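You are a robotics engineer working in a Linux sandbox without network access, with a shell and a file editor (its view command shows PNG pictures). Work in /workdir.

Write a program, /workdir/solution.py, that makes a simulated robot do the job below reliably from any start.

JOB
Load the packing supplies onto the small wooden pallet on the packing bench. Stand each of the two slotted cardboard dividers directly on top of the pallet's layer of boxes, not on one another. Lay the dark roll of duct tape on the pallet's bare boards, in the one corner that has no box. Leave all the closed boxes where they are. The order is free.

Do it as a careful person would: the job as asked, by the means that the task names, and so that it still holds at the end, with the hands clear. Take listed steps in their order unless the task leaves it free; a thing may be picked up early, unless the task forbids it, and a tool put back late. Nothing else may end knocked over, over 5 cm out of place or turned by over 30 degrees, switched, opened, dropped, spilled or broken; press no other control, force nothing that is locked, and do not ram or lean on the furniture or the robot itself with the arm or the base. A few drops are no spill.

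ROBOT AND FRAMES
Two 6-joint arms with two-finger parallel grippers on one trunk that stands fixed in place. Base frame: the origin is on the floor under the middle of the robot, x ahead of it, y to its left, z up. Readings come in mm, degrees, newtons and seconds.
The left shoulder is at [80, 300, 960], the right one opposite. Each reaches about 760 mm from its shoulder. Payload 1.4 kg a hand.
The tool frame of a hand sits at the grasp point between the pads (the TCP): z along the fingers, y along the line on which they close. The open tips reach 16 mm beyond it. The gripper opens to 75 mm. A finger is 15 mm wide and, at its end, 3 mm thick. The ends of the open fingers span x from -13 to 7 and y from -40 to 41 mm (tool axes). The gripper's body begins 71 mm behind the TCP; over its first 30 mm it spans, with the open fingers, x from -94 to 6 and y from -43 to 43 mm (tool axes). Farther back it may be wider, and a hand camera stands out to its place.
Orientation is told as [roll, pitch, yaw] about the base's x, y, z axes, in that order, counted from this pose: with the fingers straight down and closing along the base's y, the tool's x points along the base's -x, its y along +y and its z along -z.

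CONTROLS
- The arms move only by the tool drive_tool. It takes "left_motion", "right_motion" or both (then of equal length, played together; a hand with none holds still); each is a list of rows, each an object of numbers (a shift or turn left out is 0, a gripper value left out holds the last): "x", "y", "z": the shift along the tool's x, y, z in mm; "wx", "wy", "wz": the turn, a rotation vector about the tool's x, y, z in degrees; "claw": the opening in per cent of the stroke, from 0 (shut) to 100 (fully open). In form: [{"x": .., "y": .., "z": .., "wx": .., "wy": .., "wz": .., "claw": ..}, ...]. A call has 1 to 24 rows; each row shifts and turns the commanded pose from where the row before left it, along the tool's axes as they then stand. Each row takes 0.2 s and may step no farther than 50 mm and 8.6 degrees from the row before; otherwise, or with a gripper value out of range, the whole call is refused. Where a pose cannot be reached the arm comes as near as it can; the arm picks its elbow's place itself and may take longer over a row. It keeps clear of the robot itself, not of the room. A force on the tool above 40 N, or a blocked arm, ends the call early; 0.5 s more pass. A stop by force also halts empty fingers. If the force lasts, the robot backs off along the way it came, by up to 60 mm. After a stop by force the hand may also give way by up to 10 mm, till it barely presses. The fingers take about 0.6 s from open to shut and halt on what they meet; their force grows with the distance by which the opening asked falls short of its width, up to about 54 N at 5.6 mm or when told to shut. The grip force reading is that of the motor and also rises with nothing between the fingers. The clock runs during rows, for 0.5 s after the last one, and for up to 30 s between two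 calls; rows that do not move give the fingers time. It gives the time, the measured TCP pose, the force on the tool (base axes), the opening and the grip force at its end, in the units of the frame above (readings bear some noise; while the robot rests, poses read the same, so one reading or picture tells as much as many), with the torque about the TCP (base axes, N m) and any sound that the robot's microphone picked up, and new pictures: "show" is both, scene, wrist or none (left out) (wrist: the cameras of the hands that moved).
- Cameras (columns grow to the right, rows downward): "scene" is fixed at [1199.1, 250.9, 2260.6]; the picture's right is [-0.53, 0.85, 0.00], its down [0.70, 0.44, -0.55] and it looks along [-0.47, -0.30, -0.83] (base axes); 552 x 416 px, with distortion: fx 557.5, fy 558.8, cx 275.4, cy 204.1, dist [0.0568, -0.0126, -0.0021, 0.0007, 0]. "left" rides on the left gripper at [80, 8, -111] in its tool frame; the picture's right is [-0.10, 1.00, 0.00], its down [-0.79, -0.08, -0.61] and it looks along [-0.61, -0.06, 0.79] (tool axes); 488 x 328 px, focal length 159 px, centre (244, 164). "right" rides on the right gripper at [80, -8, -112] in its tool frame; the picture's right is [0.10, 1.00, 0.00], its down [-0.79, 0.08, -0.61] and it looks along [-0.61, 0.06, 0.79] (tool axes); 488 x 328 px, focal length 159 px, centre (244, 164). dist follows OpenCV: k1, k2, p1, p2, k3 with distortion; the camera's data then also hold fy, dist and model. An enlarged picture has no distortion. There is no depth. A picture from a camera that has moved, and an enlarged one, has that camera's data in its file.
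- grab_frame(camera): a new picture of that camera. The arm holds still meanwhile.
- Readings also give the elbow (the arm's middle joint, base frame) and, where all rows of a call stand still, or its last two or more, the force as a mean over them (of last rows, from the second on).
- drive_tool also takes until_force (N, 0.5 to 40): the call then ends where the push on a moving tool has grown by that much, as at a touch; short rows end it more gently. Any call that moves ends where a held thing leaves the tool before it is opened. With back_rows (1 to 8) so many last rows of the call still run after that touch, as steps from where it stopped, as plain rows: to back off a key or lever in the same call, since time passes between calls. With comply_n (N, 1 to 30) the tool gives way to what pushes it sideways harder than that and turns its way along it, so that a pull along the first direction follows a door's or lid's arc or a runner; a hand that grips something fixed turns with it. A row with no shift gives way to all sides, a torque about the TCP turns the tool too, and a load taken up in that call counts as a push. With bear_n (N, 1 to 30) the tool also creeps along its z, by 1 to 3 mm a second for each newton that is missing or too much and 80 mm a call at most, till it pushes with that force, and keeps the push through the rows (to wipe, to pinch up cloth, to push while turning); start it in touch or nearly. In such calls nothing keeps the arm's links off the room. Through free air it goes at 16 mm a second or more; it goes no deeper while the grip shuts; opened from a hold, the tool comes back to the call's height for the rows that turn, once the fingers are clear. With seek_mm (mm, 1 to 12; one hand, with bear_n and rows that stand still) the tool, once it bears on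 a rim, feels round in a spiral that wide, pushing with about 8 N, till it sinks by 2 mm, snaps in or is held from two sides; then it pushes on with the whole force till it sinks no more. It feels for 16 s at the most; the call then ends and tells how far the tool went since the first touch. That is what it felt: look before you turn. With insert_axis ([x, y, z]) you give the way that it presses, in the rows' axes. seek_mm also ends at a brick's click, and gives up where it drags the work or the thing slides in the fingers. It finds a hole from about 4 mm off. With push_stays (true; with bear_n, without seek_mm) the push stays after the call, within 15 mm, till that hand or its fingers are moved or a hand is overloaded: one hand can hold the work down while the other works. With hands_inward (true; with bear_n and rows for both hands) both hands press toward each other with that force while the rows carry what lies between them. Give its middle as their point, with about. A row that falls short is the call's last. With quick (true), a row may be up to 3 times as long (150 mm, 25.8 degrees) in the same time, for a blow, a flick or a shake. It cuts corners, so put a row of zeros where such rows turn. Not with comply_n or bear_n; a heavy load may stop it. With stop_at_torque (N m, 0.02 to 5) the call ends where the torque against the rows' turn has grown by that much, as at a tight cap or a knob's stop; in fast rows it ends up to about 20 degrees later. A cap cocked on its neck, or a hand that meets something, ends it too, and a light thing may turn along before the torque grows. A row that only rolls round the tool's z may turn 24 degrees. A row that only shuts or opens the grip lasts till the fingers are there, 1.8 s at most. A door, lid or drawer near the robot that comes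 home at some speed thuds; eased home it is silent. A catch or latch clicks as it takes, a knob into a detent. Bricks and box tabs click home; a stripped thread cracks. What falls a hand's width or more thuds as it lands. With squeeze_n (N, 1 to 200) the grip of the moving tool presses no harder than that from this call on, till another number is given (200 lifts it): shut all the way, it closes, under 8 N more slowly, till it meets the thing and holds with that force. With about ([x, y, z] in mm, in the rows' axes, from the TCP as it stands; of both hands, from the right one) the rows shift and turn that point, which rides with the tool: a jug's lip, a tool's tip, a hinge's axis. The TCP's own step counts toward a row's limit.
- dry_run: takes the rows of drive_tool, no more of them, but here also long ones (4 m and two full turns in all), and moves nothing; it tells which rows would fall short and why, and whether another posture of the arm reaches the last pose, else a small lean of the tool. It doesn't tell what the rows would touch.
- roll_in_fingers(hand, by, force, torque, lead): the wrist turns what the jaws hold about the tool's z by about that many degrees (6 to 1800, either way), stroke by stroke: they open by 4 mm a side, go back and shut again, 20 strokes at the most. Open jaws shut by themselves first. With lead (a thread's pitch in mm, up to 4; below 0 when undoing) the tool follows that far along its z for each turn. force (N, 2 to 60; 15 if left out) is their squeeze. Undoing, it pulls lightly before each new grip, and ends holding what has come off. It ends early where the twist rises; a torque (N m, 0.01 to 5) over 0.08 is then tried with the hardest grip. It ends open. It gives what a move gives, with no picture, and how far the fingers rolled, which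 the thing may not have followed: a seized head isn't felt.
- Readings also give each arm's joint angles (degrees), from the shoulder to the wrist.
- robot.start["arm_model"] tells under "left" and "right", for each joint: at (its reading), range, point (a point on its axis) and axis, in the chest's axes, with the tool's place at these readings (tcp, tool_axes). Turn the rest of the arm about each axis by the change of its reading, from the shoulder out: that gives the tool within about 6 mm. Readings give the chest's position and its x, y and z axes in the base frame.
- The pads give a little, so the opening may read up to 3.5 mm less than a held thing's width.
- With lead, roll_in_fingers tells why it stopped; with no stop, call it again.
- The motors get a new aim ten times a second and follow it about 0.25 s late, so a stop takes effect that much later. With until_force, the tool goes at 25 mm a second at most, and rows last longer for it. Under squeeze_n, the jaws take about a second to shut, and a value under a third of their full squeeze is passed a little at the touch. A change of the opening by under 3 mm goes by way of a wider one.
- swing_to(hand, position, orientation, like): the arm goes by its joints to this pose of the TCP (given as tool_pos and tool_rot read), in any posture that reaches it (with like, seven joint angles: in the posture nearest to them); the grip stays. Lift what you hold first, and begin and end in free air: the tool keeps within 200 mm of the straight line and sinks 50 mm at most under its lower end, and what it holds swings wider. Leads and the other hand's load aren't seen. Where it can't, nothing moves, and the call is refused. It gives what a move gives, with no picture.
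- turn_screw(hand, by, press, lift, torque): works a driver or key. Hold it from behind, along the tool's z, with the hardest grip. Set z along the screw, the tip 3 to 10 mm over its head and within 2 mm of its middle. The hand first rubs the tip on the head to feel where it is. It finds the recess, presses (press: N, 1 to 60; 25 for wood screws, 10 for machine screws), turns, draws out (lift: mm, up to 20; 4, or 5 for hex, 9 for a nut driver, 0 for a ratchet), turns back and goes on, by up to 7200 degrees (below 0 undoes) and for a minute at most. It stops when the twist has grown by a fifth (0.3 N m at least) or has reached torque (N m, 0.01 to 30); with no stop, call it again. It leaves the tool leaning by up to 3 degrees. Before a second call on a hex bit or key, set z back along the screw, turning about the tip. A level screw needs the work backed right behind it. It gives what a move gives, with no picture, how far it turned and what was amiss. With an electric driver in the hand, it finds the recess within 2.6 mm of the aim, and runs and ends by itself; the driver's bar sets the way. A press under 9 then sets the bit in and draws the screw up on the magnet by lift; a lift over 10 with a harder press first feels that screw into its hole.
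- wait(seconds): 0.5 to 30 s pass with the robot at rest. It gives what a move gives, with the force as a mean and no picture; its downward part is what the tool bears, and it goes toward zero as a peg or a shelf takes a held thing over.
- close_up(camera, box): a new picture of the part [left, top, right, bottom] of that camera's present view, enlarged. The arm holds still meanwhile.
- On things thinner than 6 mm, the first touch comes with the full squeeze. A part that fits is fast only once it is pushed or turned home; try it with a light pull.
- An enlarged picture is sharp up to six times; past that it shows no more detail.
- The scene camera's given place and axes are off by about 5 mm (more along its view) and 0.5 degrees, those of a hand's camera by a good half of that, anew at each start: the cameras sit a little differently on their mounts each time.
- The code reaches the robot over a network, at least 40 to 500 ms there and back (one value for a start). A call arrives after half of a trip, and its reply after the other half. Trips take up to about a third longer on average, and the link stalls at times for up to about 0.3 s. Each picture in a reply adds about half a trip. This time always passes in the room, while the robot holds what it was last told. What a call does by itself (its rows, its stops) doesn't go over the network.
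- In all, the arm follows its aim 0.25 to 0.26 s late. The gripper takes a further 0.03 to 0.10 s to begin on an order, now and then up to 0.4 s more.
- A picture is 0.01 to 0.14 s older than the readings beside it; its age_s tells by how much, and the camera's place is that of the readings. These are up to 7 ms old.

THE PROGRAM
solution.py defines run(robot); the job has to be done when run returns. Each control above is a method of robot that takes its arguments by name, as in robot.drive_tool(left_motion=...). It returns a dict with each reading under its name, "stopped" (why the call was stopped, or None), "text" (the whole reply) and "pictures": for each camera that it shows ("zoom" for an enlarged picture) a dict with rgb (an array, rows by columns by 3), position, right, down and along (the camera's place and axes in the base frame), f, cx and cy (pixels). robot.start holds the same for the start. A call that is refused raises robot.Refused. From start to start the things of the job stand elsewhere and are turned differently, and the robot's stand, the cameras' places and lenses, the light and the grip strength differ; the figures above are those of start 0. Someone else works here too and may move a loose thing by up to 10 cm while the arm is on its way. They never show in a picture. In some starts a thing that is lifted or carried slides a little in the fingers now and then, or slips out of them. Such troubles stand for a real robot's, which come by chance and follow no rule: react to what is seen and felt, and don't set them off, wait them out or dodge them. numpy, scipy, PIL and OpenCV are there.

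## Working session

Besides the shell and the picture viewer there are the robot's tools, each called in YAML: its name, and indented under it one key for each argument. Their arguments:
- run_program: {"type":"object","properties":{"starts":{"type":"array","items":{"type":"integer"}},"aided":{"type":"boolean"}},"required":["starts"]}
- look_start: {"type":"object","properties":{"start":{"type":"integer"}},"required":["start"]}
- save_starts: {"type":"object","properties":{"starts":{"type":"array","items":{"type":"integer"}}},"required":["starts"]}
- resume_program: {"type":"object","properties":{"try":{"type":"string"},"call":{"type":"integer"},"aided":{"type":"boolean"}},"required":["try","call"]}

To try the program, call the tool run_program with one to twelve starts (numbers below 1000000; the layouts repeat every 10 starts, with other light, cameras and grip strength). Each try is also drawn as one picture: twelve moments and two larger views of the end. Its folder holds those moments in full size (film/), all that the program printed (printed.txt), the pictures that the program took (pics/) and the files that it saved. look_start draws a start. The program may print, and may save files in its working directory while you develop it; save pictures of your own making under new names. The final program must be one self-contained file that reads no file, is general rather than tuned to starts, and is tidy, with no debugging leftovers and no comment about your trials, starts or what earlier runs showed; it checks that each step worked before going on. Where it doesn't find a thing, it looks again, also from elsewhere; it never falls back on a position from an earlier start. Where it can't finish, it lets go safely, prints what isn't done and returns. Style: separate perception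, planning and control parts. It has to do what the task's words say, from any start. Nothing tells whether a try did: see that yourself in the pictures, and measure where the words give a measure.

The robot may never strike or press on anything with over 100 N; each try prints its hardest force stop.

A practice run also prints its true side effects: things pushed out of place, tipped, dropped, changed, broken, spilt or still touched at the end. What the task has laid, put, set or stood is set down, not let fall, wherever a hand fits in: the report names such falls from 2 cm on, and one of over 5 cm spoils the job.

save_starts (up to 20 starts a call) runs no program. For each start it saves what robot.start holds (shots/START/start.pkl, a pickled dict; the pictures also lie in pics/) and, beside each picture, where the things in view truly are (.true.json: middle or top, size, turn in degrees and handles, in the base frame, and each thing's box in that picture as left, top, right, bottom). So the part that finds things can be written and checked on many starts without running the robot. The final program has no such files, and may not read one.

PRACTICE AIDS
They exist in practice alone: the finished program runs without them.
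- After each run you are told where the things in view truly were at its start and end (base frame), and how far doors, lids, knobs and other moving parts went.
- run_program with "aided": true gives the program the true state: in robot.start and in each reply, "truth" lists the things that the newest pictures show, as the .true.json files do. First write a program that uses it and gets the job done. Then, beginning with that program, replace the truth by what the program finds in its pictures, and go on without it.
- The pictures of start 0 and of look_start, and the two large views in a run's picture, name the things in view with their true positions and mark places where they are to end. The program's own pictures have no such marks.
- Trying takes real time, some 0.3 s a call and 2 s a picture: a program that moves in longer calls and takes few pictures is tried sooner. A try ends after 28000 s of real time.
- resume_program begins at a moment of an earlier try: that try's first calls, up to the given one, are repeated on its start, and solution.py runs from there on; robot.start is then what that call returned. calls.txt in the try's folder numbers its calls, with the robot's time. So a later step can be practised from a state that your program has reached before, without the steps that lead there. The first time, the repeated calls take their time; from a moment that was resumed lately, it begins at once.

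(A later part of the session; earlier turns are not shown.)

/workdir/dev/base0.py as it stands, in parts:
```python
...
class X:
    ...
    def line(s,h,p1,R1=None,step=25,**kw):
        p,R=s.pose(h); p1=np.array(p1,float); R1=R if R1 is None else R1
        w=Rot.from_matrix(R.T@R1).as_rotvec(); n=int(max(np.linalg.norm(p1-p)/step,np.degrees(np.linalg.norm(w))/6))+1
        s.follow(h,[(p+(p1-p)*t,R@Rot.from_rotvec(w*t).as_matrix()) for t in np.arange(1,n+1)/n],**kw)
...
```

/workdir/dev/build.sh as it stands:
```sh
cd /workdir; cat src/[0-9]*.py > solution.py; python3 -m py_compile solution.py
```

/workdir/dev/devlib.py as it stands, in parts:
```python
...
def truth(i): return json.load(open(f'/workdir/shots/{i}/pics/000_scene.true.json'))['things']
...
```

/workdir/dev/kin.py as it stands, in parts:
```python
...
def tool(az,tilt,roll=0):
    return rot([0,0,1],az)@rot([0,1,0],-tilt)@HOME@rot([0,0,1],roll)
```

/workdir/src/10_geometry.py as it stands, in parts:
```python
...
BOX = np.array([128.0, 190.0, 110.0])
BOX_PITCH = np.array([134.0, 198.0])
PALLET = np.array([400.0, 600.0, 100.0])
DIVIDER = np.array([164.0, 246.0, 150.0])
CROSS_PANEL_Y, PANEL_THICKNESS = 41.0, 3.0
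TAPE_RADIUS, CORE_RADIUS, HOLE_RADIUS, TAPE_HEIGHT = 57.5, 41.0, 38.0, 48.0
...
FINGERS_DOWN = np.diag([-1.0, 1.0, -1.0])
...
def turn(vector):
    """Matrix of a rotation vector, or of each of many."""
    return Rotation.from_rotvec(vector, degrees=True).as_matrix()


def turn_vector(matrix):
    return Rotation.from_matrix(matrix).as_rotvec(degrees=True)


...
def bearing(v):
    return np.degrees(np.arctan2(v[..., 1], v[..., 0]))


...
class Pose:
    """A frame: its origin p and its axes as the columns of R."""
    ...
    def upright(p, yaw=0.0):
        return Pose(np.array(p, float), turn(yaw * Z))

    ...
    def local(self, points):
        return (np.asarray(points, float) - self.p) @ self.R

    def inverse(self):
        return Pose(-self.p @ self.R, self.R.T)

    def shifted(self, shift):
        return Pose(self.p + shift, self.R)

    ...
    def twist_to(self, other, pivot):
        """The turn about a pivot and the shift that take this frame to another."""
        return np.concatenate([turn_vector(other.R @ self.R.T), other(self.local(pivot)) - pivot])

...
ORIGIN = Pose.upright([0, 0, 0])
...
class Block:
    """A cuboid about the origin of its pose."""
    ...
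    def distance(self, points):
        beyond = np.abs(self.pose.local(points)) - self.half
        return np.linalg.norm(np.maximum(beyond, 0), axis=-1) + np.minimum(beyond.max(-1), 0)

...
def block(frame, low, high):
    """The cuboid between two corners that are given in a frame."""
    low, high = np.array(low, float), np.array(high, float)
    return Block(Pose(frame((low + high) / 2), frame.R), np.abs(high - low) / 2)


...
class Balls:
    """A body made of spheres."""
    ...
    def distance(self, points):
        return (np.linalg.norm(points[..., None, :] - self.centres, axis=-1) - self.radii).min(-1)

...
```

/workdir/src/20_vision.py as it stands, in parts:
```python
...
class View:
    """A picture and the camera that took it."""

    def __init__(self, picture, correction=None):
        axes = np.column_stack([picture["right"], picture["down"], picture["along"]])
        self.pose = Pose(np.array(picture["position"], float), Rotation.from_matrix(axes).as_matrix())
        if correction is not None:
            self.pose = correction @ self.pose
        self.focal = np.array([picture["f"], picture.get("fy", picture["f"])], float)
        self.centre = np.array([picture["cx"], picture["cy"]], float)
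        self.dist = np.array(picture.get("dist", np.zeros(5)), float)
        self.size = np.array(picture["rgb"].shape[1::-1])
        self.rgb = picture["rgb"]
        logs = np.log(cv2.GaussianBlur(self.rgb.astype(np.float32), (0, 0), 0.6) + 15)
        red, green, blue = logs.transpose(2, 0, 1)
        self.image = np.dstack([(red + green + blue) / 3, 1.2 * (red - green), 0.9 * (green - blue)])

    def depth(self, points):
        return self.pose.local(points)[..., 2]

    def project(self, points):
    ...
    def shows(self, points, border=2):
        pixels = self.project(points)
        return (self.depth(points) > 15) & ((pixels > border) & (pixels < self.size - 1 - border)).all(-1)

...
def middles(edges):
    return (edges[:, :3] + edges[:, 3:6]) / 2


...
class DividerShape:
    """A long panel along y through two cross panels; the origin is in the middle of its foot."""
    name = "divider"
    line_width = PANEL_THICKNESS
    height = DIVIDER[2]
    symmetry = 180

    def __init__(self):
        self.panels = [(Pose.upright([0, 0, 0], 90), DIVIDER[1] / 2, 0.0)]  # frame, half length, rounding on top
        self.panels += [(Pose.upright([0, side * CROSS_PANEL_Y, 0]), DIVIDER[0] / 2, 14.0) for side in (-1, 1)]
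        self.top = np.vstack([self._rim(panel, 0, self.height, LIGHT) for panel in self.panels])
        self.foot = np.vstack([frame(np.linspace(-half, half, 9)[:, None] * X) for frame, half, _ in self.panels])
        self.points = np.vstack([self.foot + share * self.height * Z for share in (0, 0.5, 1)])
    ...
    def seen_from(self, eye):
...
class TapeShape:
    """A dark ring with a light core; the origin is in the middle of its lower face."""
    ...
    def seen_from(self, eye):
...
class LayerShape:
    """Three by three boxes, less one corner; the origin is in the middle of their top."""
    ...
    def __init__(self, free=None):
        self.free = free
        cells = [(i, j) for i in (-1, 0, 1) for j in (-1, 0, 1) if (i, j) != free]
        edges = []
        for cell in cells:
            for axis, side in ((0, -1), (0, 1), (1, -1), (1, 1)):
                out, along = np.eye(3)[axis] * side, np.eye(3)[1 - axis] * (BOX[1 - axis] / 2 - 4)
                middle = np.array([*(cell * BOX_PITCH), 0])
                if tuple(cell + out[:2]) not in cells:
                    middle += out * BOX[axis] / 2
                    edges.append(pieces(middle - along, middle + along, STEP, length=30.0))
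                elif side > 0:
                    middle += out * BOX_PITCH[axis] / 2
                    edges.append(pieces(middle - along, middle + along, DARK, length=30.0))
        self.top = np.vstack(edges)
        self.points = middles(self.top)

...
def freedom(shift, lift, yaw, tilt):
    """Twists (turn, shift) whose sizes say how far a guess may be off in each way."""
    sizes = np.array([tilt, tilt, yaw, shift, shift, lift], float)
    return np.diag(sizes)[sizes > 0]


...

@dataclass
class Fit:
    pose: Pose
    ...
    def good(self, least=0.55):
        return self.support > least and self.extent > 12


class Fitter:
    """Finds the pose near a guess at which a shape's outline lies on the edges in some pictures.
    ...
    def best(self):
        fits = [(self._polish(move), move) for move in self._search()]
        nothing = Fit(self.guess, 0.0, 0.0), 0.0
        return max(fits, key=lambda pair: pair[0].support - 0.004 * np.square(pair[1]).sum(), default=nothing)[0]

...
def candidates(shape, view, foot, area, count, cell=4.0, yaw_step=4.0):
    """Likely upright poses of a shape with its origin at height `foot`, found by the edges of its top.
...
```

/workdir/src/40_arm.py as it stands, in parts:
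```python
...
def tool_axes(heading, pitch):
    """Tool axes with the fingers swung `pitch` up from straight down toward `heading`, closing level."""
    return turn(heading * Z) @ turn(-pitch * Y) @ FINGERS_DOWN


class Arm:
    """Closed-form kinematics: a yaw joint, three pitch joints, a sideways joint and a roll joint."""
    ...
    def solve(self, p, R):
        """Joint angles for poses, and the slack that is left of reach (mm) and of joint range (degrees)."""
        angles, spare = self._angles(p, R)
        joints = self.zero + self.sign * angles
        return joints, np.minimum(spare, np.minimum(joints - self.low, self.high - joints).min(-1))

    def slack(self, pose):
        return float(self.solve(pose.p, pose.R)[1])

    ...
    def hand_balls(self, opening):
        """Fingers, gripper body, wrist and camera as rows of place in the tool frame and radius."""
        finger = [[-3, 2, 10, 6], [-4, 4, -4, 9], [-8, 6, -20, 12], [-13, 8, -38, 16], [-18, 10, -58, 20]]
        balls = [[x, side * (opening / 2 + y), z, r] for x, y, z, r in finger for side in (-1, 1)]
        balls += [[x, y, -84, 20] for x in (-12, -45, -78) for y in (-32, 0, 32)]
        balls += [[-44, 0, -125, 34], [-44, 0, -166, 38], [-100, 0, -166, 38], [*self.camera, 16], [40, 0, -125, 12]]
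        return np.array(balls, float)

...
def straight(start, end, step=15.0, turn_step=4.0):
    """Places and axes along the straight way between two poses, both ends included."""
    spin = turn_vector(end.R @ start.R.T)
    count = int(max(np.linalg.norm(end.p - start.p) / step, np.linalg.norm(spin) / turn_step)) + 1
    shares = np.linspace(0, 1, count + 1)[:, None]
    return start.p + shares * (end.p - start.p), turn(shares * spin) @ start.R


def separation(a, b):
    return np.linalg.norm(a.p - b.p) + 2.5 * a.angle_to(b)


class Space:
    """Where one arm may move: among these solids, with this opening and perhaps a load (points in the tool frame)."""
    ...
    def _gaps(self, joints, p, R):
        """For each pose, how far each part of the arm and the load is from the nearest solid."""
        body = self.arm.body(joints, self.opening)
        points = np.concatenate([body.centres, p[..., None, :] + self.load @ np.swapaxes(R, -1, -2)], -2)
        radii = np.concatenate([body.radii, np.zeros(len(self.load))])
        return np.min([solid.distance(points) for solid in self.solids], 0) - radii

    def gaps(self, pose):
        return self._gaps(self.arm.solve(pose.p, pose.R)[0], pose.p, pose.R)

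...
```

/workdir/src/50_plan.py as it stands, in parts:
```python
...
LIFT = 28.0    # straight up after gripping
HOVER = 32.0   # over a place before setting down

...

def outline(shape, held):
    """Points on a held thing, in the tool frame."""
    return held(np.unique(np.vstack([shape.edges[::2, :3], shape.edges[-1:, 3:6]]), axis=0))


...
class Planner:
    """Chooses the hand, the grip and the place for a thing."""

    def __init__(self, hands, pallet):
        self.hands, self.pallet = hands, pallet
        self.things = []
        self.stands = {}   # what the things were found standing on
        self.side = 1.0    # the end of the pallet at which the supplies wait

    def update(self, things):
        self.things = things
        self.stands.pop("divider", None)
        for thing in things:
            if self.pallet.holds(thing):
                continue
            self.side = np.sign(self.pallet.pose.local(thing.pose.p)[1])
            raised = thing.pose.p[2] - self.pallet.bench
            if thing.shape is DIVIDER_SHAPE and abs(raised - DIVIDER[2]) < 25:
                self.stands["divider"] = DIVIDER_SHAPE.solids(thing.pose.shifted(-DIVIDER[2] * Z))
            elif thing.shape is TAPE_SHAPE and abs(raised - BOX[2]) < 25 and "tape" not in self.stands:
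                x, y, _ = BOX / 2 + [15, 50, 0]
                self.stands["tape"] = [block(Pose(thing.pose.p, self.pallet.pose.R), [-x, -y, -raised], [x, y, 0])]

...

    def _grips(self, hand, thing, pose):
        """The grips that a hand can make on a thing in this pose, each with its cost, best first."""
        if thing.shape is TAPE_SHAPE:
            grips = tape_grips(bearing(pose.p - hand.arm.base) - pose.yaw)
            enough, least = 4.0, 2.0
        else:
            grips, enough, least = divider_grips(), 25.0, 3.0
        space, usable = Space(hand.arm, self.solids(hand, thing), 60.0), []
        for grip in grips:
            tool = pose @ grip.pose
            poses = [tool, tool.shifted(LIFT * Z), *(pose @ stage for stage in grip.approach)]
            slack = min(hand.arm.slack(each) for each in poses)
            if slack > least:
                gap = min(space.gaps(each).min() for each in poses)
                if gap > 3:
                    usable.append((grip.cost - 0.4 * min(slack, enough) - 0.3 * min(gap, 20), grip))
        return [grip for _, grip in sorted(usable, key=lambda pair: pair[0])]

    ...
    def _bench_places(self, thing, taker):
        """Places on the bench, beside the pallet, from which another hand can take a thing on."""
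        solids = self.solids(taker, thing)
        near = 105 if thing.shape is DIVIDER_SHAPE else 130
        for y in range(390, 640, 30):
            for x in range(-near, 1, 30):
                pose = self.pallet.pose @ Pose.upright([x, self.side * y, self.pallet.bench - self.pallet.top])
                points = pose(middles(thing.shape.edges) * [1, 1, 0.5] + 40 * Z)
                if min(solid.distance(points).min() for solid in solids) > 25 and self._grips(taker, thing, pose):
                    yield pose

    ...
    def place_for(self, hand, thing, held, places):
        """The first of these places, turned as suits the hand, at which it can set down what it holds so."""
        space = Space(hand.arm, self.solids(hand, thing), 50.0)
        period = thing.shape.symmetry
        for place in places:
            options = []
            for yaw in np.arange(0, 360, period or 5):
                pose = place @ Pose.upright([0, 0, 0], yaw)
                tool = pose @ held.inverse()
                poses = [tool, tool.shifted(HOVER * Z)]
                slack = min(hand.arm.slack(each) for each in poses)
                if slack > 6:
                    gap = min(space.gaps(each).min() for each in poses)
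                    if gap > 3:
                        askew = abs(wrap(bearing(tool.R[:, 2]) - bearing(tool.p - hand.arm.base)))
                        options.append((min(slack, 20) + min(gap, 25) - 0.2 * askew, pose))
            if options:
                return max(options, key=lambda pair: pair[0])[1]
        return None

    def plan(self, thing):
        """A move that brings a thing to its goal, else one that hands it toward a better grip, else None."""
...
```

```bash
cd /workdir && sed -i 's/CROSS_PANEL_Y, PANEL_THICKNESS = 41.0, 3.0/CROSS_PANEL_Y, PANEL_THICKNESS = 41.0, 2.0/' src/10_geometry.py && python3 - <<'E'
s=open('src/20_vision.py').read()
s=s.replace("middle += out * BOX[axis] / 2\n","middle += out * (BOX[axis] / 2 - 0.5)\n")
s=s.replace("    line_width = PANEL_THICKNESS\n","    line_width = PANEL_THICKNESS + 1\n")
s=s.replace('''    def __init__(self, picture, correction=None):
        axes = np.column_stack([picture["right"], picture["down"], picture["along"]])
        self.pose = Pose(np.array(picture["position"], float), Rotation.from_matrix(axes).as_matrix())
        if correction is not None:
            self.pose = correction @ self.pose
''','''    def __init__(self, picture, correction=ORIGIN):
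        axes = np.column_stack([picture["right"], picture["down"], picture["along"]])
        self.pose = correction @ Pose(np.array(picture["position"], float), Rotation.from_matrix(axes).as_matrix())
''')
open('src/20_vision.py','w').write(s)
E
cat > src/30_world.py <<'E'
# ======================================================================================
# Perception: what stands where
# ======================================================================================

DIVIDER_SHAPE, TAPE_SHAPE = DividerShape(), TapeShape()
WORK_AREA = [[280, -750], [1050, 750]]


@dataclass(eq=False)
class Thing:
    shape: object
    pose: Pose = None   # where it was last known to be
    seen: bool = False  # whether the last look bore that out

    @property
    def name(self):
        return self.shape.name

    def solids(self):
        return self.shape.solids(self.pose) if self.pose else []


def solids_of(things, without=None):
    return [solid for thing in things if thing is not without for solid in thing.solids()]


class Pallet:
    """The pallet with its layer of boxes, and the bench that it stands on."""

    def __init__(self, shape, pose):
        self.shape, self.pose = shape, pose

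    @property
    def top(self):
        return self.pose.p[2]

    @property
    def boards(self):
        return self.top - BOX[2]

    @property
    def bench(self):
        return self.boards - PALLET[2]

    @property
    def corner(self):
        """The middle of the free corner, on the boards."""
        return self.pose([*(self.shape.free * BOX_PITCH), -BOX[2]])

    def boxes(self):
        """The layer as two overlapping blocks that leave out the free corner."""
        free, outer = np.array(self.shape.free), BOX_PITCH + BOX[:2] / 2
        ends = (np.where(np.arange(2) == axis, BOX[:2] / 2, outer) * free for axis in (0, 1))
        return [block(self.pose, [*(-outer * free), -BOX[2]], [*end, 0]) for end in ends]

    def solids(self):
        x, y, _ = PALLET / 2
        under = self.bench - self.top
        bench = block(self.pose, [-x - 50, -1500, under - 60], [1200, 1500, under])
        return self.boxes() + [block(self.pose, [-x, -y, under], [x, y, -BOX[2]]), bench]

    def margin_on_layer(self, pose):
        """How far inside the layer's outline a divider's foot is."""
        points = pose(DIVIDER_SHAPE.foot)
        return -np.min([Block(box.pose, box.half + 1e3 * Z).distance(points) for box in self.boxes()], 0).max()

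    def holds(self, thing):
        """Whether a thing was seen to rest where the job wants it."""
        if not thing.seen or thing.pose.tilt > 6:
            return False
        if thing.shape is DIVIDER_SHAPE:
            return abs(thing.pose.p[2] - self.top) < 15 and self.margin_on_layer(thing.pose) > 0
        off = np.abs((thing.pose.p - self.corner) @ self.pose.R)
        return bool((off < [22, 45, 15]).all())


class Camera:
    """The scene camera, or the camera of a hand."""

    def __init__(self, link, hand=None):
        self.link, self.hand, self.name = link, hand, hand.side if hand else "scene"
        self.correction = ORIGIN  # takes the camera from its stated place to its true one
        self.whole = None

    def look(self):
        if self.hand:
            self.link.call("wait", seconds=0.5)
        picture = self.link.call("grab_frame", camera=self.name)["pictures"][self.name]
        if self.hand:
            self.correction = self.hand.pose @ self.hand.read.inverse()
        self.whole = View(picture, self.correction)
        return self.whole

    def close_up(self, points, margin):
        """A new, enlarged picture of some points, with `margin` mm round them."""
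        window = self.whole.window(points, margin * self.whole.focal[0] / max(self.whole.depth(points).mean(), 50))
        return View(self.link.call("close_up", camera=self.name, box=window)["pictures"]["zoom"], self.correction)


class Eyes:
    """Finds the pallet and the things, and tells the arms where they truly are."""

    def __init__(self, link, hands):
        self.hands, self.scene = hands, Camera(link)
        self.on = {hand: Camera(link, hand) for hand in hands}

    def _arms(self, camera):
        return [hand.fingers() if hand is camera.hand else hand.body() for hand in self.hands]

    def find_pallet(self):
        """The pallet, or None. Levels the scene camera by the layer of boxes."""
        view, arms = self.scene.look(), self._arms(self.scene)
        found = [candidates(LayerShape(), view, top, WORK_AREA, 1, cell=6.0, yaw_step=3.0)[0]
                 for top in range(870, 1300, 40)]
        guess = max(found, key=lambda pair: pair[0])[1]
        shapes = [LayerShape((i, j)) for i in (-1, 1) for j in (-1, 1)]
        fits = [Fitter(shape, guess, [view], freedom(15, 25, 2, 0), arms).best() for shape in shapes]
        shape, fit = max(zip(shapes, fits), key=lambda pair: pair[1].support)
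        if not fit.good():
            return None
        views = [self.scene.close_up(fit.pose(shape.points[shape.points[:, 1] * side > -20]), 15) for side in (-1, 1)]
        fit = Fitter(shape, fit.pose, views, freedom(4, 8, 0.5, 0.4), arms).best()
        level = Pose.upright(fit.pose.p, fit.pose.yaw)
        self.scene.correction = level @ fit.pose.inverse() @ self.scene.correction
        return Pallet(shape, level) if fit.good() else None

    def tie(self, hand, pallet, doubt):
        """Makes a hand's camera and the scene camera, which may be `doubt` mm off, agree on the pallet."""
        layer = Thing(pallet.shape, pallet.pose)
        if not self.follow(hand, layer, [], freedom(doubt, doubt, 0.3, 0.2)):
            return False
        shift = layer.pose.p - pallet.pose.p
        self.scene.correction, pallet.pose = self.scene.correction.shifted(shift), pallet.pose.shifted(shift)
        return True

    def _measure(self, camera, shape, guess, twists, solids, pivot=None, margin=25):
        """Fits a shape in a close-up."""
        if camera.whole.shows(guess(shape.points)).mean() < 0.4:
            return Fit(guess, 0.0, 0.0)
        view = camera.close_up(guess(shape.points), margin)
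        fit = Fitter(shape, guess, [view], twists, [*solids, *self._arms(camera)], pivot).best()
        debug_fit("measure", shape, guess, fit, view)
        return fit

    def _search(self, camera, shape, feet, solids, others):
        """The pose of an upright thing of this shape, at any of these heights and none of the others, or None."""
        view, yaw = camera.whole, 2.0 if shape.symmetry else 0.0
        taken = np.reshape([view.project(other.pose(shape.height * Z)) for other in others], (-1, 2))
        found = [pair for foot in feet for pair in candidates(shape, view, foot, WORK_AREA, 3)
                 if (np.linalg.norm(taken - view.project(pair[1](shape.height * Z)), axis=1) > 25).all()]
        fits = [Fitter(shape, pose, [view], freedom(5, 3, yaw, 0), [*solids, *self._arms(camera)]).best()
                for _, pose in sorted(found, key=lambda pair: -pair[0])[:6]]
        debug("rough", shape.name, fits)
        fits = [self._measure(camera, shape, fit.pose, freedom(4, 6, yaw, 1.5), solids)
                for fit in sorted(fits, key=lambda fit: -fit.support)[:3] if fit.good(0.35)]
        return max((fit for fit in fits if fit.good(0.58)), key=lambda fit: fit.support, default=Fit(None, 0, 0)).pose

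    def survey(self, pallet, things, hand=None):
        """Looks for each thing that isn't marked as seen: first where it was, then everywhere."""
        camera = self.on[hand] if hand else self.scene
        camera.look()
        for thing in things:
            if thing.pose and not thing.seen:
                solids = pallet.boxes() + solids_of(things, thing)
                fit = self._measure(camera, thing.shape, thing.pose, freedom(7, 5, 3, 2), solids)
                if fit.good(0.58):
                    thing.pose, thing.seen = fit.pose, True
        for thing in things:
            if thing.seen:
                continue
            seen = [other for other in things if other.seen]
            alike = [other for other in seen if other.shape is thing.shape]
            if any(abs(other.pose.p[2] - pallet.bench - DIVIDER[2]) < 20 for other in alike):
                pose = alike[0].pose.shifted(-DIVIDER[2] * Z)  # only a divider can bear another at that height
            else:
                feet = [pallet.bench, pallet.bench + BOX[2], pallet.top]
                feet += [pallet.bench + DIVIDER[2]] * (thing.shape is DIVIDER_SHAPE)
                pose = self._search(camera, thing.shape, feet, pallet.boxes() + solids_of(seen), alike)
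            if pose:
                thing.pose, thing.seen = pose, True

    def _sight(self, hand, shape, guess, twists, solids):
        camera = self.on[hand]
        fit = Fitter(shape, guess, [camera.look()], twists, [*solids, *self._arms(camera)], hand.pose.p).best()
        debug_fit("sight", shape, guess, fit, camera.whole, hand)
        return fit

    def follow(self, hand, thing, solids, doubt=freedom(5, 5, 1.5, 0.4)):
        """Looks at a resting thing from a hand and corrects the poses of both. False if it isn't there."""
        fit = self._sight(hand, thing.shape, thing.pose, np.vstack([hand.doubt(), doubt]), solids)
        from_hand = hand.pose.inverse() @ fit.pose
        if not (fit.good(0.5) and hand.learn(fit.pose.twist_to(thing.pose, hand.pose.p), doubt)):
            return False
        thing.pose = hand.pose @ from_hand
        return True

    def in_fingers(self, hand, shape, held):
        """How a thing lies in the fingers now: its pose in the tool frame, or None."""
        fit = self._sight(hand, shape, hand.pose @ held, freedom(7, 7, 6, 6), [])
        return hand.pose.inverse() @ fit.pose if fit.good(0.5) else None

    def locate_load(self, hand, shape, held, solids):
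        """Finds a held thing with the scene camera and corrects the hand's pose. Gives the new `held`, or None."""
        guess, doubt = hand.pose @ held, freedom(3, 3, 1, 1)
        self.scene.look()
        fit = self._measure(self.scene, shape, guess, np.vstack([hand.doubt() / 1.5, doubt]), solids, hand.pose.p, 40)
        if not fit.good(0.5):
            return None
        hand.learn(guess.twist_to(fit.pose, hand.pose.p), doubt)
        return hand.pose.inverse() @ fit.pose


E
cat > src/60_control.py <<'E'
# ======================================================================================
# Control
# ======================================================================================

STROKE = 75.0
JOINT_DOUBT = np.array([1.2, 1.0, 1.2, 3.0, 2.2, 2.5])  # how far the joints may truly be from their readings
MOST_LEAD = 7.0                                         # how far a joint's command may run ahead of its reading


class Setback(Exception):
    """A step didn't work as meant; the job looks again and goes on from what it sees."""


class Link:
    """Calls the robot's controls and keeps the newest readings."""

    def __init__(self, robot):
        self.robot, self.readings = robot, dict(robot.start)

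    def call(self, control, **arguments):
        try:
            reply = getattr(self.robot, control)(**arguments)
        except self.robot.Refused as refusal:
            raise Setback(f"{control} was refused: {refusal}") from None
        self.readings.update(reply)
        return reply


class Hand:
    """One arm with its gripper. Poses given to it and told by it are true ones, as far as the cameras have shown."""

    def __init__(self, link, side):
        self.link, self.side = link, side
        self.nominal = Arm(link.robot.start, side)  # the arm as the readings tell it
        self.arm = Arm(link.robot.start, side)      # the arm with its joints' offsets
        self.command = self.joints                  # the soft joints trail this

    def _reading(self, name):
        return self.link.readings[f"{self.side}_{name}"]

    @property
    def read(self):
        spin = Rotation.from_euler("xyz", self._reading("tool_rot"), degrees=True).as_matrix()
        return Pose(np.array(self._reading("tool_pos"), float), spin @ FINGERS_DOWN)

    @property
    def joints(self):
        return self.nominal.joints(self.read)

    @property
    def pose(self):
        return self.arm.pose(self.joints)

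    @property
    def opening(self):
        return self._reading("opening")

    def holds(self, widths):
        return widths[0] < self.opening < widths[1] and self._reading("finger_force") > 15

    def body(self):
        return self.arm.body(self.joints, self.opening)

    def fingers(self):
        """The parts of the hand that its own camera has in view."""
        balls = self.arm.hand_balls(self.opening)[:-2]
        return Balls(self.pose(balls[:, :3]), balls[:, 3])

    def doubt(self):
        """Twists about the tool's place that the joints' doubt amounts to."""
        joints, pose = self.joints, self.pose
        return np.array([10 * pose.twist_to(self.arm.pose(joints + nudge / 10), pose.p) for nudge in np.diag(JOINT_DOUBT)])

    def learn(self, twist, other_doubt):
        """Takes the joints' share of a seen error into their offsets. False if it is too large to be theirs."""
        shares = np.linalg.lstsq(np.vstack([self.doubt(), other_doubt]).T, twist, rcond=None)[0]
        debug("learn", self.side, twist, np.linalg.norm(shares), (self.nominal.zero - self.arm.zero + JOINT_DOUBT * shares[:6]) * self.arm.sign)
        if np.linalg.norm(shares) > 4.5:
            return False
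        self.arm.zero = self.arm.zero - JOINT_DOUBT * shares[:6]
        return True

    def _drive(self, rows):
        stopped = self.link.call("drive_tool", **{f"{self.side}_motion": rows})["stopped"]
        if stopped:
            self.command = self.joints
            raise Setback(f"the {self.side} hand was stopped: {stopped}")

    def _steer(self, command, step):
        """Takes the commanded pose along a straight line to that of these joint angles."""
        ends = (self.nominal.pose(joints) for joints in (self.command, command))
        poses = [Pose(p, R) for p, R in zip(*straight(*ends, step, turn_step=max(step / 4, 2.0)))]
        rows = [dict(zip(("x", "y", "z", "wx", "wy", "wz"), map(float, (*a.local(b.p), *turn_vector(a.R.T @ b.R)))))
                for a, b in zip(poses, poses[1:])]
        self.command = command
        for first in range(0, len(rows), 24):
            self._drive(rows[first:first + 24])

    def travel(self, route, step):
        """Passes through poses without fine correction."""
        for pose in route:
            self._steer(self.arm.joints(pose), step)
            if np.linalg.norm(self.pose.p - pose.p) > 30:
                raise Setback(f"the {self.side} hand fell short of its way")

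    def _nudge(self, pose, step):
        """One move toward a pose, with the command as far ahead of it as the joints trail."""
        wanted = self.arm.joints(pose)
        lead = np.clip(self.command - self.joints, -MOST_LEAD, MOST_LEAD)
        self._steer(np.clip(wanted + lead, self.arm.low + 1, self.arm.high - 1), step)

    def reach(self, pose, within, stride=25.0):
        """Goes straight to a pose in strides, correcting after each. Gives the miss."""
        if self.arm.slack(pose) < 0:
            raise Setback(f"the {self.side} hand can't reach that far")
        stops = [Pose(p, R) for p, R in zip(*straight(self.pose, pose, stride, turn_step=stride / 3))]
        for stop in stops[1:]:
            self._nudge(stop, stride / 2.5)
        for _ in range(5):
            if separation(self.pose, pose) < within:
                break
            self._nudge(pose, 5.0)
        return separation(self.pose, pose)

    def press_down(self, depth, step=3.0):
        """Lowers the tool by up to `depth`, till it no longer follows the command. True if it was held up."""
        start, lead, heights = self.pose, self.command - self.joints, [self.pose.p[2]]
        for drop in np.arange(step, depth + step, step):
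            self._steer(self.arm.joints(start.shifted(-drop * Z)) + lead, step)
            heights.append(self.pose.p[2])
            if len(heights) > 3 and heights[-4] - heights[-1] < step:
                return True
        return False

    def set_opening(self, opening):
        self._drive([{"claw": float(np.clip(100 * opening / STROKE, 0, 100))}])


E
python3 - <<'E'
s=open('/workdir/src/40_arm.py').read()
s=s.replace('''    def slack(self, pose):''','''    def joints(self, pose):
        return self.solve(pose.p, pose.R)[0]

    def slack(self, pose):''')
s=s.replace("self._gaps(self.arm.solve(pose.p, pose.R)[0], pose.p, pose.R)","self._gaps(self.arm.joints(pose), pose.p, pose.R)")
open('/workdir/src/40_arm.py','w').write(s)
s=open('/workdir/src/50_plan.py').read()
a=s.index("def outline("); b=s.index("@dataclass\nclass Move")
s=s[:a]+s[b:]
s=s.replace('''    def __init__(self, hands, pallet):
        self.hands, self.pallet = hands, pallet
        self.things = []
''','''    def __init__(self, hands, pallet, things):
        self.hands, self.pallet, self.things = hands, pallet, things
''')
a=s.index("    def update(self, things):"); b=s.index("    def _grips(")
s=s[:a]+'''    def note_supplies(self):
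        """Notes on which side the supplies wait, and the box that the tape lies on."""
        waiting = [thing for thing in self.things if thing.seen and not self.pallet.holds(thing)]
        if waiting:
            self.side = np.sign(sum(self.pallet.pose.local(thing.pose.p)[1] for thing in waiting))
        for thing in waiting:
            raised = thing.pose.p[2] - self.pallet.bench
            if thing.shape is TAPE_SHAPE and abs(raised - BOX[2]) < 25:
                x, y, _ = BOX / 2 + [15, 50, 0]
                self.stands = [block(Pose(thing.pose.p, self.pallet.pose.R), [-x, -y, -raised], [x, y, 0])]

    def solids(self, hand, without=None):
        """All that a hand has to keep clear of."""
        plate, mast = block(ORIGIN, [-120, -450, 800], [130, 450, 890]), block(ORIGIN, [-50, -30, 800], [10, 30, 2000])
        surveyed = 800 if all(thing.pose for thing in self.things) else 320
        unsurveyed = block(self.pallet.pose, [-230, self.side * surveyed, -210], [1200, self.side * 1500, 130])
        return [plate, mast, unsurveyed, *self.pallet.solids(), *self.stands, *solids_of(self.things, without),
                *(other.body() for other in self.hands if other is not hand)]

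'''+s[b:]
s=s.replace("self.stands = {}   #","self.stands = []   #").replace("what the things were found standing on","what the tape was found lying on")
s=s.replace("points = pose(middles(thing.shape.edges) * [1, 1, 0.5] + 40 * Z)","points = pose(thing.shape.points * [1, 1, 0.5] + 40 * Z)")
s=s.replace("poses = [tool, tool.shifted(HOVER * Z)]","poses = [tool, tool.shifted(HOVER[thing.name] * Z)]")
s=s.replace("HOVER = 32.0   # over a place before setting down","HOVER = {\"divider\": 32.0, \"tape\": 65.0}   # over a place before setting down")
open('/workdir/src/50_plan.py','w').write(s)
E
cat > src/70_job.py <<'E'
# ======================================================================================
# The job
# ======================================================================================

class Job:
    def __init__(self, robot):
        link = Link(robot)
        self.hands = [Hand(link, side) for side in ("right", "left")]
        self.eyes = Eyes(link, self.hands)
        self.things = [Thing(DIVIDER_SHAPE), Thing(DIVIDER_SHAPE), Thing(TAPE_SHAPE)]
        self.pallet = self.planner = None

    def go(self, hand, goal, thing=None, held=None):
        """Takes a hand, perhaps with a thing in it, along a clear way to a pose."""
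        solids = self.planner.solids(hand, thing) if self.planner else [block(ORIGIN, [340, -1500, 0], [1500, 1500, 1190])]
        route = Space(hand.arm, solids, hand.opening, held(thing.shape.points) if thing else None).route(hand.pose, goal)
        if route is None:
            raise Setback(f"no clear way for the {hand.side} hand")
        debug("route", hand.side, [r.p.round() for r in route])
        hand.travel(route, 18.0 if thing else 28.0)

    def park(self, hand, swing=50.0):
        """Takes an empty hand up and aside, out of the scene camera's way."""
        heading = swing * np.sign(hand.arm.base[1])
        goal = Pose(hand.arm.base + turn(heading * Z) @ [310, 0, 280], tool_axes(heading, 72))
        if separation(hand.pose, goal) > 50:
            self.go(hand, goal)

    def look_from(self, hand, target, reach=290, pitch=60):
        heading = bearing(target - hand.arm.base)
        self.go(hand, Pose(hand.arm.base + turn(heading * Z) @ [reach, 0, 320], tool_axes(heading, pitch)))

    def find_pallet(self):
        for swing in (50.0, 75.0, 25.0):
            for hand in self.hands:
                self.park(hand, swing)
            self.pallet = self.eyes.find_pallet()
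            if self.pallet:
                break
        else:
            raise Setback("the pallet is not to be seen")
        self.planner = Planner(self.hands, self.pallet, self.things)
        debug("pallet", self.pallet.pose.p, self.pallet.pose.yaw, self.pallet.shape.free)
        for hand, doubt in zip(self.hands, (10.0, 4.0)):
            for reach in (290, 260):
                self.look_from(hand, self.pallet.pose.p, reach)
                if self.eyes.tie(hand, self.pallet, doubt):
                    break
            self.park(hand)
            debug("pallet", self.pallet.pose.p, self.pallet.pose.yaw, self.pallet.shape.free)

    def survey(self):
        """Finds all things anew; for one that doesn't show, it moves the arms and then looks from the hands."""
        for thing in self.things:
            thing.seen = False
        for swing in (50.0, 75.0):
            for hand in self.hands:
                self.park(hand, swing)
            self.eyes.survey(self.pallet, self.things)
            if all(thing.seen for thing in self.things):
                break
        for hand in self.hands:
            for missing in (thing for thing in self.things if not thing.seen):
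                self.look_from(hand, missing.pose.p if missing.pose else hand.arm.base + X)
                self.eyes.survey(self.pallet, self.things, hand)
            self.park(hand)
        self.planner.note_supplies()
        debug("survey", [f"{t.name} {t.seen} {t.pose.p if t.pose else None} {t.pose.yaw if t.pose else 0:.0f};" for t in self.things])

    def close_in(self, thing, hand, stage, within, stride):
        """Brings a hand to a pose in a thing's frame, and has its camera confirm that it is there."""
        for _ in range(3):
            hand.reach(thing.pose @ stage, within, stride)
            if not self.eyes.follow(hand, thing, self.pallet.boxes()):
                raise Setback(f"the {thing.name} is not where it was")
            if np.linalg.norm(hand.pose.p - thing.pose(stage.p)) < within:
                return
        if np.linalg.norm(hand.pose.p - thing.pose(stage.p)) > 2 * within:
            raise Setback(f"the {hand.side} hand doesn't get to the {thing.name}")

    def pick(self, thing, hand, grip):
        """Closes in on a thing stage by stage and grips it. Gives its pose in the tool frame."""
        hand.set_opening(grip.opening)
        self.go(hand, thing.pose @ grip.approach[0])
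        passed = []
        try:
            for stage, within, stride in zip((*grip.approach, grip.pose), (25.0, 6.0, 4.0)[:len(grip.approach)] + (2.5,),
                                             (30.0, 30.0, 15.0)[:len(grip.approach)] + (25.0 if thing.shape.symmetry else 7.0,)):
                self.close_in(thing, hand, stage, within, stride)
                passed.append(hand.pose)
            debug_grip(self, hand, thing, grip)
            hand.set_opening(0)
            debug("grip", hand.opening, hand._reading("finger_force"))
            if not hand.holds(grip.widths):
                raise Setback(f"the fingers missed the {thing.name}")
        except Setback:
            hand.set_opening(grip.opening)
            for pose in reversed(passed):
                hand.reach(pose, 15.0)
            raise
        return hand.pose.inverse() @ thing.pose

    def check_hold(self, thing, hand, grip, held):
        """How a thing now lies in the fingers, as its pose in the tool frame."""
        if not hand.holds(grip.widths):
            raise Setback(f"the {thing.name} slipped out")
        held = self.eyes.in_fingers(hand, thing.shape, held) or held
        debug("held", hand.opening, (hand.pose @ held).tilt, held.inverse().p)
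        return held

    def set_down(self, thing, hand, grip, held, place):
        """Carries a held thing over its place, lowers it under the cameras' eyes and lets go."""
        hover = HOVER[thing.name]
        self.go(hand, (place @ held.inverse()).shifted(hover * Z), thing, held)
        cover = self.pallet.boxes() + solids_of(self.things, thing)
        for height in (0.5 * hover, 10.0, 2.0):
            held = self.check_hold(thing, hand, grip, held)
            held = self.eyes.locate_load(hand, thing.shape, held, cover) or held
            debug("hover", (hand.pose @ held).p - place.p, (hand.pose @ held).tilt)
            hand.reach((place @ held.inverse()).shifted(height * Z), 3.0, 15.0)
        touched = hand.press_down(12.0)
        debug("down", touched, (hand.pose @ held).p - place.p)
        debug_truth(self, thing, hand)
        hand.set_opening(50.0)
        thing.pose = place
        away = hand.pose.p - place(grip.pose.p)
        for stage in grip.approach[:0:-1]:
            hand.reach(Pose(place(stage.p) + away, hand.pose.R), 10.0, 30.0)

    def next_thing(self):
        waiting = [thing for thing in self.things if thing.seen and not self.pallet.holds(thing)]
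        return max(waiting, key=lambda thing: (thing.shape is DIVIDER_SHAPE, thing.pose.p[2]), default=None)

    def work(self):
        self.find_pallet()
        for _ in range(7):
            self.survey()
            thing = self.next_thing()
            if thing is None or not all(thing.seen for thing in self.things):
                return
            move = self.planner.plan(thing)
            if move is None:
                print("no plan")
                return
            debug("plan", thing.name, thing.pose.p, move.hand.side, move.grip.pose.p, "pitch", 180 - move.grip.pose.tilt, move.place.p, move.place.yaw)
            hand, grip = move.hand, move.grip
            try:
                held = self.pick(thing, hand, grip)
                hand.reach(hand.pose.shifted(LIFT * Z), 8.0, 15.0)
                held = self.check_hold(thing, hand, grip, held)
                self.set_down(thing, hand, grip, held, move.place)
            except Setback as setback:
                print(setback)
                if hand.holds(grip.widths):
                    return


E
cat > src/85_debug.py <<'E'
import pickle
np.set_printoptions(precision=1, suppress=True)
LOG = []
CLOCK = {}
def fmt(a):
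    if isinstance(a, Fit): return f"<{a.pose.p} yaw {a.pose.yaw:.1f} tilt {a.pose.tilt:.1f} s {a.support:.2f} n {a.extent:.0f}>"
    if isinstance(a, (float, np.floating)): return f"{a:.2f}"
    if isinstance(a, list): return " ".join(fmt(x) for x in a)
    return str(a)
def debug(*a):
    with open("debug.txt", "a") as f: f.write(f"{CLOCK.get('t', 0):.0f} " + " ".join(fmt(x) for x in a) + "\n")
_print = print
def print(*a): _print(*a); debug("PRINT", *a)
def overlay(view, items):
    im = view.rgb[:, :, ::-1].copy()
    for shape, pose, col in items:
        e = shape.seen_from(pose.local(view.pose.p)); e = e[view.depth(pose(middles(e))) > 15]
        for p, q in zip(view.project(pose(e[:, :3])), view.project(pose(e[:, 3:6]))):
            p, q = p + (q - p) * .25, p + (q - p) * .75
            if np.abs([p, q]).max() < 5000: cv2.line(im, tuple((p * 16).astype(int)), tuple((q * 16).astype(int)), col, 1, cv2.LINE_AA, 4)
    return im
def debug_fit(what, shape, guess, fit, view, hand=None):
    k = len(LOG); LOG.append(0)
    debug(what, k, getattr(shape, "name", "layer"), fit, "moved", fit.pose.p - guess.p, *(["tcp in thing", fit.pose.local(hand.pose.p)] if hand else []))
    cv2.imwrite(f"fit{k:03d}.jpg", overlay(view, [(shape, guess, (0, 0, 255)), (shape, fit.pose, (0, 255, 0))]))
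def debug_truth(job, thing, hand):
    if not job.eyes.scene.link.robot.start.get("truth"): return
    r = job.eyes.scene.link.robot.close_up(camera="scene", box=job.eyes.scene.whole.window(hand.pose.p[None], 60))
    if r.get("truth"): debug("TRUE", [(o["centre"], o["yaw"], o["tilt"]) for o in r["truth"] if thing.name in o["name"]])
def debug_grip(job, hand, thing, grip):
    debug("grip miss", thing.pose.local(hand.pose.p) - grip.pose.p, turn_vector(hand.pose.R @ (thing.pose @ grip.pose).R.T), "thing", thing.pose.p)
    debug_truth(job, thing, hand)


_drive0 = Hand._drive
def _drive1(self, rows):
    try: _drive0(self, rows)
    finally:
        r = self.link.readings
        CLOCK['t'] = r['time_s']
        with open("moves.txt", "a") as f: f.write(f"{r['time_s']} {self.side} n{len(rows)} true {self.pose.p} aim {self.arm.pose(self.command).p} op {self.opening} F {self._reading('contact_force')} q {self.joints.round(2).tolist()} lead {(self.command - self.joints).round(2).tolist()} {r['stopped'] or ''} {[k for k in r['text'].split(chr(10)) if ':' not in k or 'sound' in k or 'hear' in k]}\n")
Hand._drive = _drive1


E
sh dev/build.sh; cat > dev/t3.py <<'E'
exec(open('/workdir/dev/devlib.py').read())
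debug=lambda *a:None
debug_fit=lambda *a:None
for i in (map(int,sys.argv[1:]) if sys.argv[1:] else range(20)):
    s=start(i); T=truth(i)
    class R:
        start=s; Refused=KeyError
        def grab_frame(self,camera): return {'pictures':{camera:s['pictures'][camera]}}
        def close_up(self,camera,box): return {'pictures':{'zoom':s['pictures'][camera]}}
    t0=time.time(); job=Job(R()); p=job.eyes.find_pallet()
    top=np.array([t for t in T if t['name']=='pallet stack'][0]['top'])
    if p is None: print(i,'NO PALLET'); continue
    t1=time.time(); job.eyes.survey(p,job.things)
    print(i,p.pose.p-top,p.shape.free,[(t.name,None if not t.seen else t.pose.p-p.pose.p) for t in job.things],f'{t1-t0:.1f} {time.time()-t1:.1f}')
E
python3 dev/t3.py
```

```text
0 [  8.3  15.3 -13.7] (-1, 1) [('divider', array([-89.9, 479.4, -61. ])), ('divider', array([ -89.9,  479.4, -211. ])), ('tape', array([ 120.2,  450.1, -100.5]))] 6.9 9.9
1 [  2.   -0.9 -10.5] (-1, 1) [('divider', array([-90.9, 478.2, -62.7])), ('divider', array([ -90.9,  478.2, -212.7])), ('tape', array([ 115.8,  511.3, -105.1]))] 6.5 8.5
2 [-0.2 13.6  3.4] (-1, 1) [('divider', array([-96.7, 476. , -83. ])), ('divider', None), ('tape', array([ 132.3,  477.8, -106.1]))] 6.5 12.9
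3 [ 0.7  5.  -5.2] (-1, 1) [('divider', array([-90.8, 478.4, -65. ])), ('divider', array([ -90.8,  478.4, -215. ])), ('tape', array([ 120.4,  503. , -103.1]))] 6.6 8.8
4 [1.5 3.1 0.1] (-1, 1) [('divider', array([-87.6, 480. , -62.7])), ('divider', array([ -87.6,  480. , -212.7])), ('tape', array([ 127.2,  511.1, -103.1]))] 6.5 8.1
5 [ 2.8 12.5  6.4] (-1, 1) [('divider', array([-88.3, 480.4, -55.3])), ('divider', array([ -88.3,  480.4, -205.3])), ('tape', array([ 125.2,  499.1, -104.7]))] 6.1 9.1
6 [ 0.7 -2.  -2.6] (-1, 1) [('divider', array([-90.4, 478. , -61.7])), ('divider', array([ -90.4,  478. , -211.7])), ('tape', array([ 106.7,  524.2, -106. ]))] 6.6 9.1
7 [ 2.9 -9.  12.2] (-1, 1) [('divider', array([-90.2, 478.4, -63.2])), ('divider', array([ -90.2,  478.4, -213.2])), ('tape', array([ 104.3,  430.2, -103.3]))] 7.0 8.9
8 [-5.9 10.4  3.7] (-1, 1) [('divider', array([-90.3, 478.2, -60.5])), ('divider', array([ -90.3,  478.2, -210.5])), ('tape', array([ 119.7,  498.9, -103. ]))] 6.5 8.7
9 [ 4.4 -4.9 10.6] (-1, 1) [('divider', array([-91. , 479.1, -59.1])), ('divider', array([ -91. ,  479.1, -209.1])), ('tape', array([ 114.5,  454.1, -102. ]))] 6.2 9.0
10 [-9.  -5.8 10.1] (-1, 1) [('divider', array([-88.7, 478.3, -62.2])), ('divider', array([ -88.7,  478.3, -212.2])), ('tape', array([ 117. ,  448.4, -106.5]))] 6.9 9.4
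11 [-5.6  5.4  9.7] (-1, 1) [('divider', array([-88.7, 476.6, -65. ])), ('divider', array([ -88.7,  476.6, -215. ])), ('tape', array([ 119.5,  509.2, -107.2]))] 6.4 9.0
12 [ 3.8  7.9 12.5] (-1, 1) [('divider', array([-91.6, 477.9, -60.7])), ('divider', array([ -91.6,  477.9, -210.7])), ('tape', array([ 128.1,  478.7, -104.9]))] 7.0 9.7
13 [ 6.4 -5.  -6. ] (-1, 1) [('divider', array([-86.1, 479.7, -60. ])), ('divider', array([ -86.1,  479.7, -210. ])), ('tape', array([ 129. ,  502.7, -106.6]))] 7.2 10.3
14 [ 3.6 -3.2  7.3] (-1, 1) [('divider', array([-88.5, 479.1, -60.1])), ('divider', array([ -88.5,  479.1, -210.1])), ('tape', array([ 132. ,  511.4, -110.7]))] 7.1 10.1
15 [-1.1 -4.   8.2] (-1, 1) [('divider', array([-92. , 478.7, -63.3])), ('divider', array([ -92. ,  478.7, -213.3])), ('tape', array([ 113.1,  497.9, -103.6]))] 7.0 9.3
16 [1.6 2.2 2.4] (-1, 1) [('divider', array([-88.1, 479.3, -60.3])), ('divider', array([ -88.1,  479.3, -210.3])), ('tape', array([ 117.6,  523.8, -108. ]))] 7.1 10.2
17 [ 1.3  2.7 -0.8] (-1, 1) [('divider', array([-95.8, 478.4, -60.8])), ('divider', array([ -95.8,  478.4, -210.8])), ('tape', array([ 100. ,  431.9, -101.3]))] 7.3 9.8
18 [ 9.6 -5.4  7. ] (-1, 1) [('divider', array([-92.8, 478.1, -61.3])), ('divider', array([ -92.8,  478.1, -211.3])), ('tape', array([ 118.4,  499.3, -104.3]))] 7.1 9.4
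19 [11.1  3.   5.5] (-1, 1) [('divider', array([-95.2, 476.9, -62.8])), ('divider', array([ -95.2,  476.9, -212.8])), ('tape', array([ 109.2,  451.6, -106.2]))] 6.9 9.1
```

run_program:
  starts: [1,4,5,13]
  aided: true

```text
start 1: the program ran to its end; ended at 356 s after 278 calls; force stops 0; side effects: none; picture: runs/007_start1/film.png
truly, at the start (base frame, mm): small cardboard divider middle [520.0, 230.0, 1085.0], turned -90.0 degrees; pallet stack top [610.0, -250.0, 1070.0], turned -90.0 degrees; small cardboard divider middle [520.0, 229.0, 935.0], turned -90.0 degrees; duct tape middle [729.0, 265.0, 994.0], turned -75.0 degrees; free pallet corner top [475.0, -50.0, 960.0], turned -90.0 degrees; cardboard box middle [476.0, -448.0, 1015.0], turned -90.0 degrees; cardboard box middle [476.0, -250.0, 1015.0], turned -90.0 degrees; cardboard box middle [610.0, -448.0, 1015.0], turned -90.0 degrees; cardboard box middle [610.0, -250.0, 1015.0], turned -91.0 degrees; small wooden pallet middle [610.0, -250.0, 910.0], turned -90.0 degrees; cardboard box middle [730.0, 230.0, 915.0], turned -90.0 degrees
truly, at the end (base frame, mm): small cardboard divider middle [614.0, -387.0, 1145.0], turned -90.0 degrees; small cardboard divider middle [675.0, -106.0, 1145.0], turned -90.0 degrees; duct tape middle [722.0, 265.0, 994.0], turned -77.0 degrees; cardboard box middle [730.0, 230.0, 915.0], turned -90.0 degrees; cardboard box middle [610.0, -52.0, 1015.0], turned -90.0 degrees; cardboard box middle [476.0, -448.0, 1015.0], turned -90.0 degrees; cardboard box middle [744.0, -52.0, 1015.0], turned -89.0 degrees; cardboard box middle [476.0, -250.0, 1015.0], turned -90.0 degrees; cardboard box middle [610.0, -448.0, 1015.0], turned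 -90.0 degrees; right case flap middle [860.0, 595.0, 1142.0], turned to 125.0 degrees (shut 0.0, open 165.0)
truly, parts that move: right case flap turns from 0 (shut) to 165 (open) degrees: 125 at the start, 125 to 125 on the way, 125 at the end
the left hand can't reach that far
the left hand can't reach that far
the left hand can't reach that far
the left hand can't reach that far
the left hand can't reach that far

start 4: the program ran to its end; ended at 261 s after 210 calls; force stops 0; side effects: none; picture: runs/007_start4/film.png
truly, at the start (base frame, mm): small cardboard divider middle [470.0, 180.0, 1085.0], turned -90.0 degrees; pallet stack top [560.0, -300.0, 1070.0], turned -90.0 degrees; small cardboard divider middle [470.0, 179.0, 935.0], turned -90.0 degrees; duct tape middle [684.0, 214.0, 994.0], turned 73.0 degrees; free pallet corner top [425.0, -100.0, 960.0], turned -90.0 degrees; cardboard box middle [426.0, -498.0, 1015.0], turned -90.0 degrees; cardboard box middle [426.0, -300.0, 1015.0], turned -90.0 degrees; cardboard box middle [560.0, -498.0, 1015.0], turned -90.0 degrees; cardboard box middle [560.0, -300.0, 1015.0], turned -91.0 degrees; small wooden pallet middle [560.0, -300.0, 910.0], turned -90.0 degrees; cardboard box middle [680.0, 180.0, 915.0], turned -90.0 degrees
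truly, at the end (base frame, mm): small cardboard divider middle [565.0, -438.0, 1145.0], turned -90.0 degrees; small cardboard divider middle [624.0, -158.0, 1145.0], turned -90.0 degrees; duct tape middle [430.0, -106.0, 984.0], turned 33.0 degrees; cardboard box middle [426.0, -498.0, 1015.0], turned -90.0 degrees; cardboard box middle [426.0, -300.0, 1015.0], turned -90.0 degrees; cardboard box middle [560.0, -498.0, 1015.0], turned -90.0 degrees; cardboard box middle [560.0, -300.0, 1015.0], turned -91.0 degrees
truly, parts that move: right case flap turns from 0 (shut) to 165 (open) degrees: 125 at the start, 125 to 125 on the way, 125 at the end

start 5: the program ran to its end; ended at 355 s after 210 calls; force stops 0; side effects: none; picture: runs/007_start5/film.png
truly, at the start (base frame, mm): small cardboard divider middle [570.0, 180.0, 1085.0], turned -90.0 degrees; pallet stack top [660.0, -300.0, 1070.0], turned -90.0 degrees; small cardboard divider middle [570.0, 179.0, 935.0], turned -90.0 degrees; duct tape middle [776.0, 200.0, 994.0], turned -90.0 degrees; free pallet corner top [525.0, -100.0, 960.0], turned -90.0 degrees; cardboard box middle [526.0, -300.0, 1015.0], turned -90.0 degrees; cardboard box middle [526.0, -498.0, 1015.0], turned -90.0 degrees; small wooden pallet middle [660.0, -300.0, 910.0], turned -90.0 degrees; cardboard box middle [660.0, -300.0, 1015.0], turned -91.0 degrees; cardboard box middle [780.0, 180.0, 915.0], turned -90.0 degrees; cardboard box middle [660.0, -498.0, 1015.0], turned -90.0 degrees; cardboard box middle [660.0, -102.0, 1015.0], turned -90.0 degrees
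truly, at the end (base frame, mm): small cardboard divider middle [659.0, -436.0, 1145.0], turned -90.0 degrees; pallet stack top [660.0, -300.0, 1070.0], turned -90.0 degrees; small cardboard divider middle [718.0, -158.0, 1145.0], turned -90.0 degrees; duct tape middle [528.0, -106.0, 984.0], turned -127.0 degrees; free pallet corner top [525.0, -100.0, 960.0], turned -90.0 degrees; cardboard box middle [526.0, -498.0, 1015.0], turned -90.0 degrees; cardboard box middle [526.0, -300.0, 1015.0], turned -90.0 degrees
truly, parts that move: right case flap turns from 0 (shut) to 165 (open) degrees: 125 at the start, 125 to 125 on the way, 125 at the end

start 13: the program ran to its end; ended at 234 s after 173 calls; force stops 0; side effects: tape roll is still touched; picture: runs/007_start13/film.png
truly, at the start (base frame, mm): small cardboard divider middle [520.0, 230.0, 1085.0], turned -90.0 degrees; pallet stack top [610.0, -250.0, 1070.0], turned -90.0 degrees; small cardboard divider middle [520.0, 229.0, 935.0], turned -90.0 degrees; duct tape middle [732.0, 255.0, 994.0], turned -14.0 degrees; free pallet corner top [475.0, -50.0, 960.0], turned -90.0 degrees; cardboard box middle [476.0, -448.0, 1015.0], turned -90.0 degrees; cardboard box middle [476.0, -250.0, 1015.0], turned -90.0 degrees; cardboard box middle [610.0, -448.0, 1015.0], turned -90.0 degrees; cardboard box middle [610.0, -250.0, 1015.0], turned -91.0 degrees; small wooden pallet middle [610.0, -250.0, 910.0], turned -90.0 degrees; cardboard box middle [730.0, 230.0, 915.0], turned -90.0 degrees
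truly, at the end (base frame, mm): small cardboard divider middle [608.0, -388.0, 1145.0], turned -90.0 degrees; pallet stack top [610.0, -250.0, 1070.0], turned -90.0 degrees; small cardboard divider middle [669.0, -108.0, 1145.0], turned -90.0 degrees; duct tape middle [733.0, 254.0, 995.0], turned -15.0 degrees; free pallet corner top [475.0, -50.0, 960.0], turned -90.0 degrees; cardboard box middle [730.0, 230.0, 915.0], turned -90.0 degrees; cardboard box middle [744.0, -52.0, 1015.0], turned -89.0 degrees; cardboard box middle [610.0, -52.0, 1015.0], turned -90.0 degrees; cardboard box middle [476.0, -448.0, 1015.0], turned -90.0 degrees; cardboard box middle [1072.0, 300.0, 915.0], turned -90.0 degrees; cardboard box middle [476.0, -250.0, 1015.0], turned -90.0 degrees; cardboard box middle [610.0, -448.0, 1015.0], turned -90.0 degrees; right case flap middle [860.0, 595.0, 1142.0], turned to 125.0 degrees (shut 0.0, open 165.0)
truly, parts that move: right case flap turns from 0 (shut) to 165 (open) degrees: 125 at the start, 125 to 125 on the way, 125 at the end
the left hand can't reach that far
```

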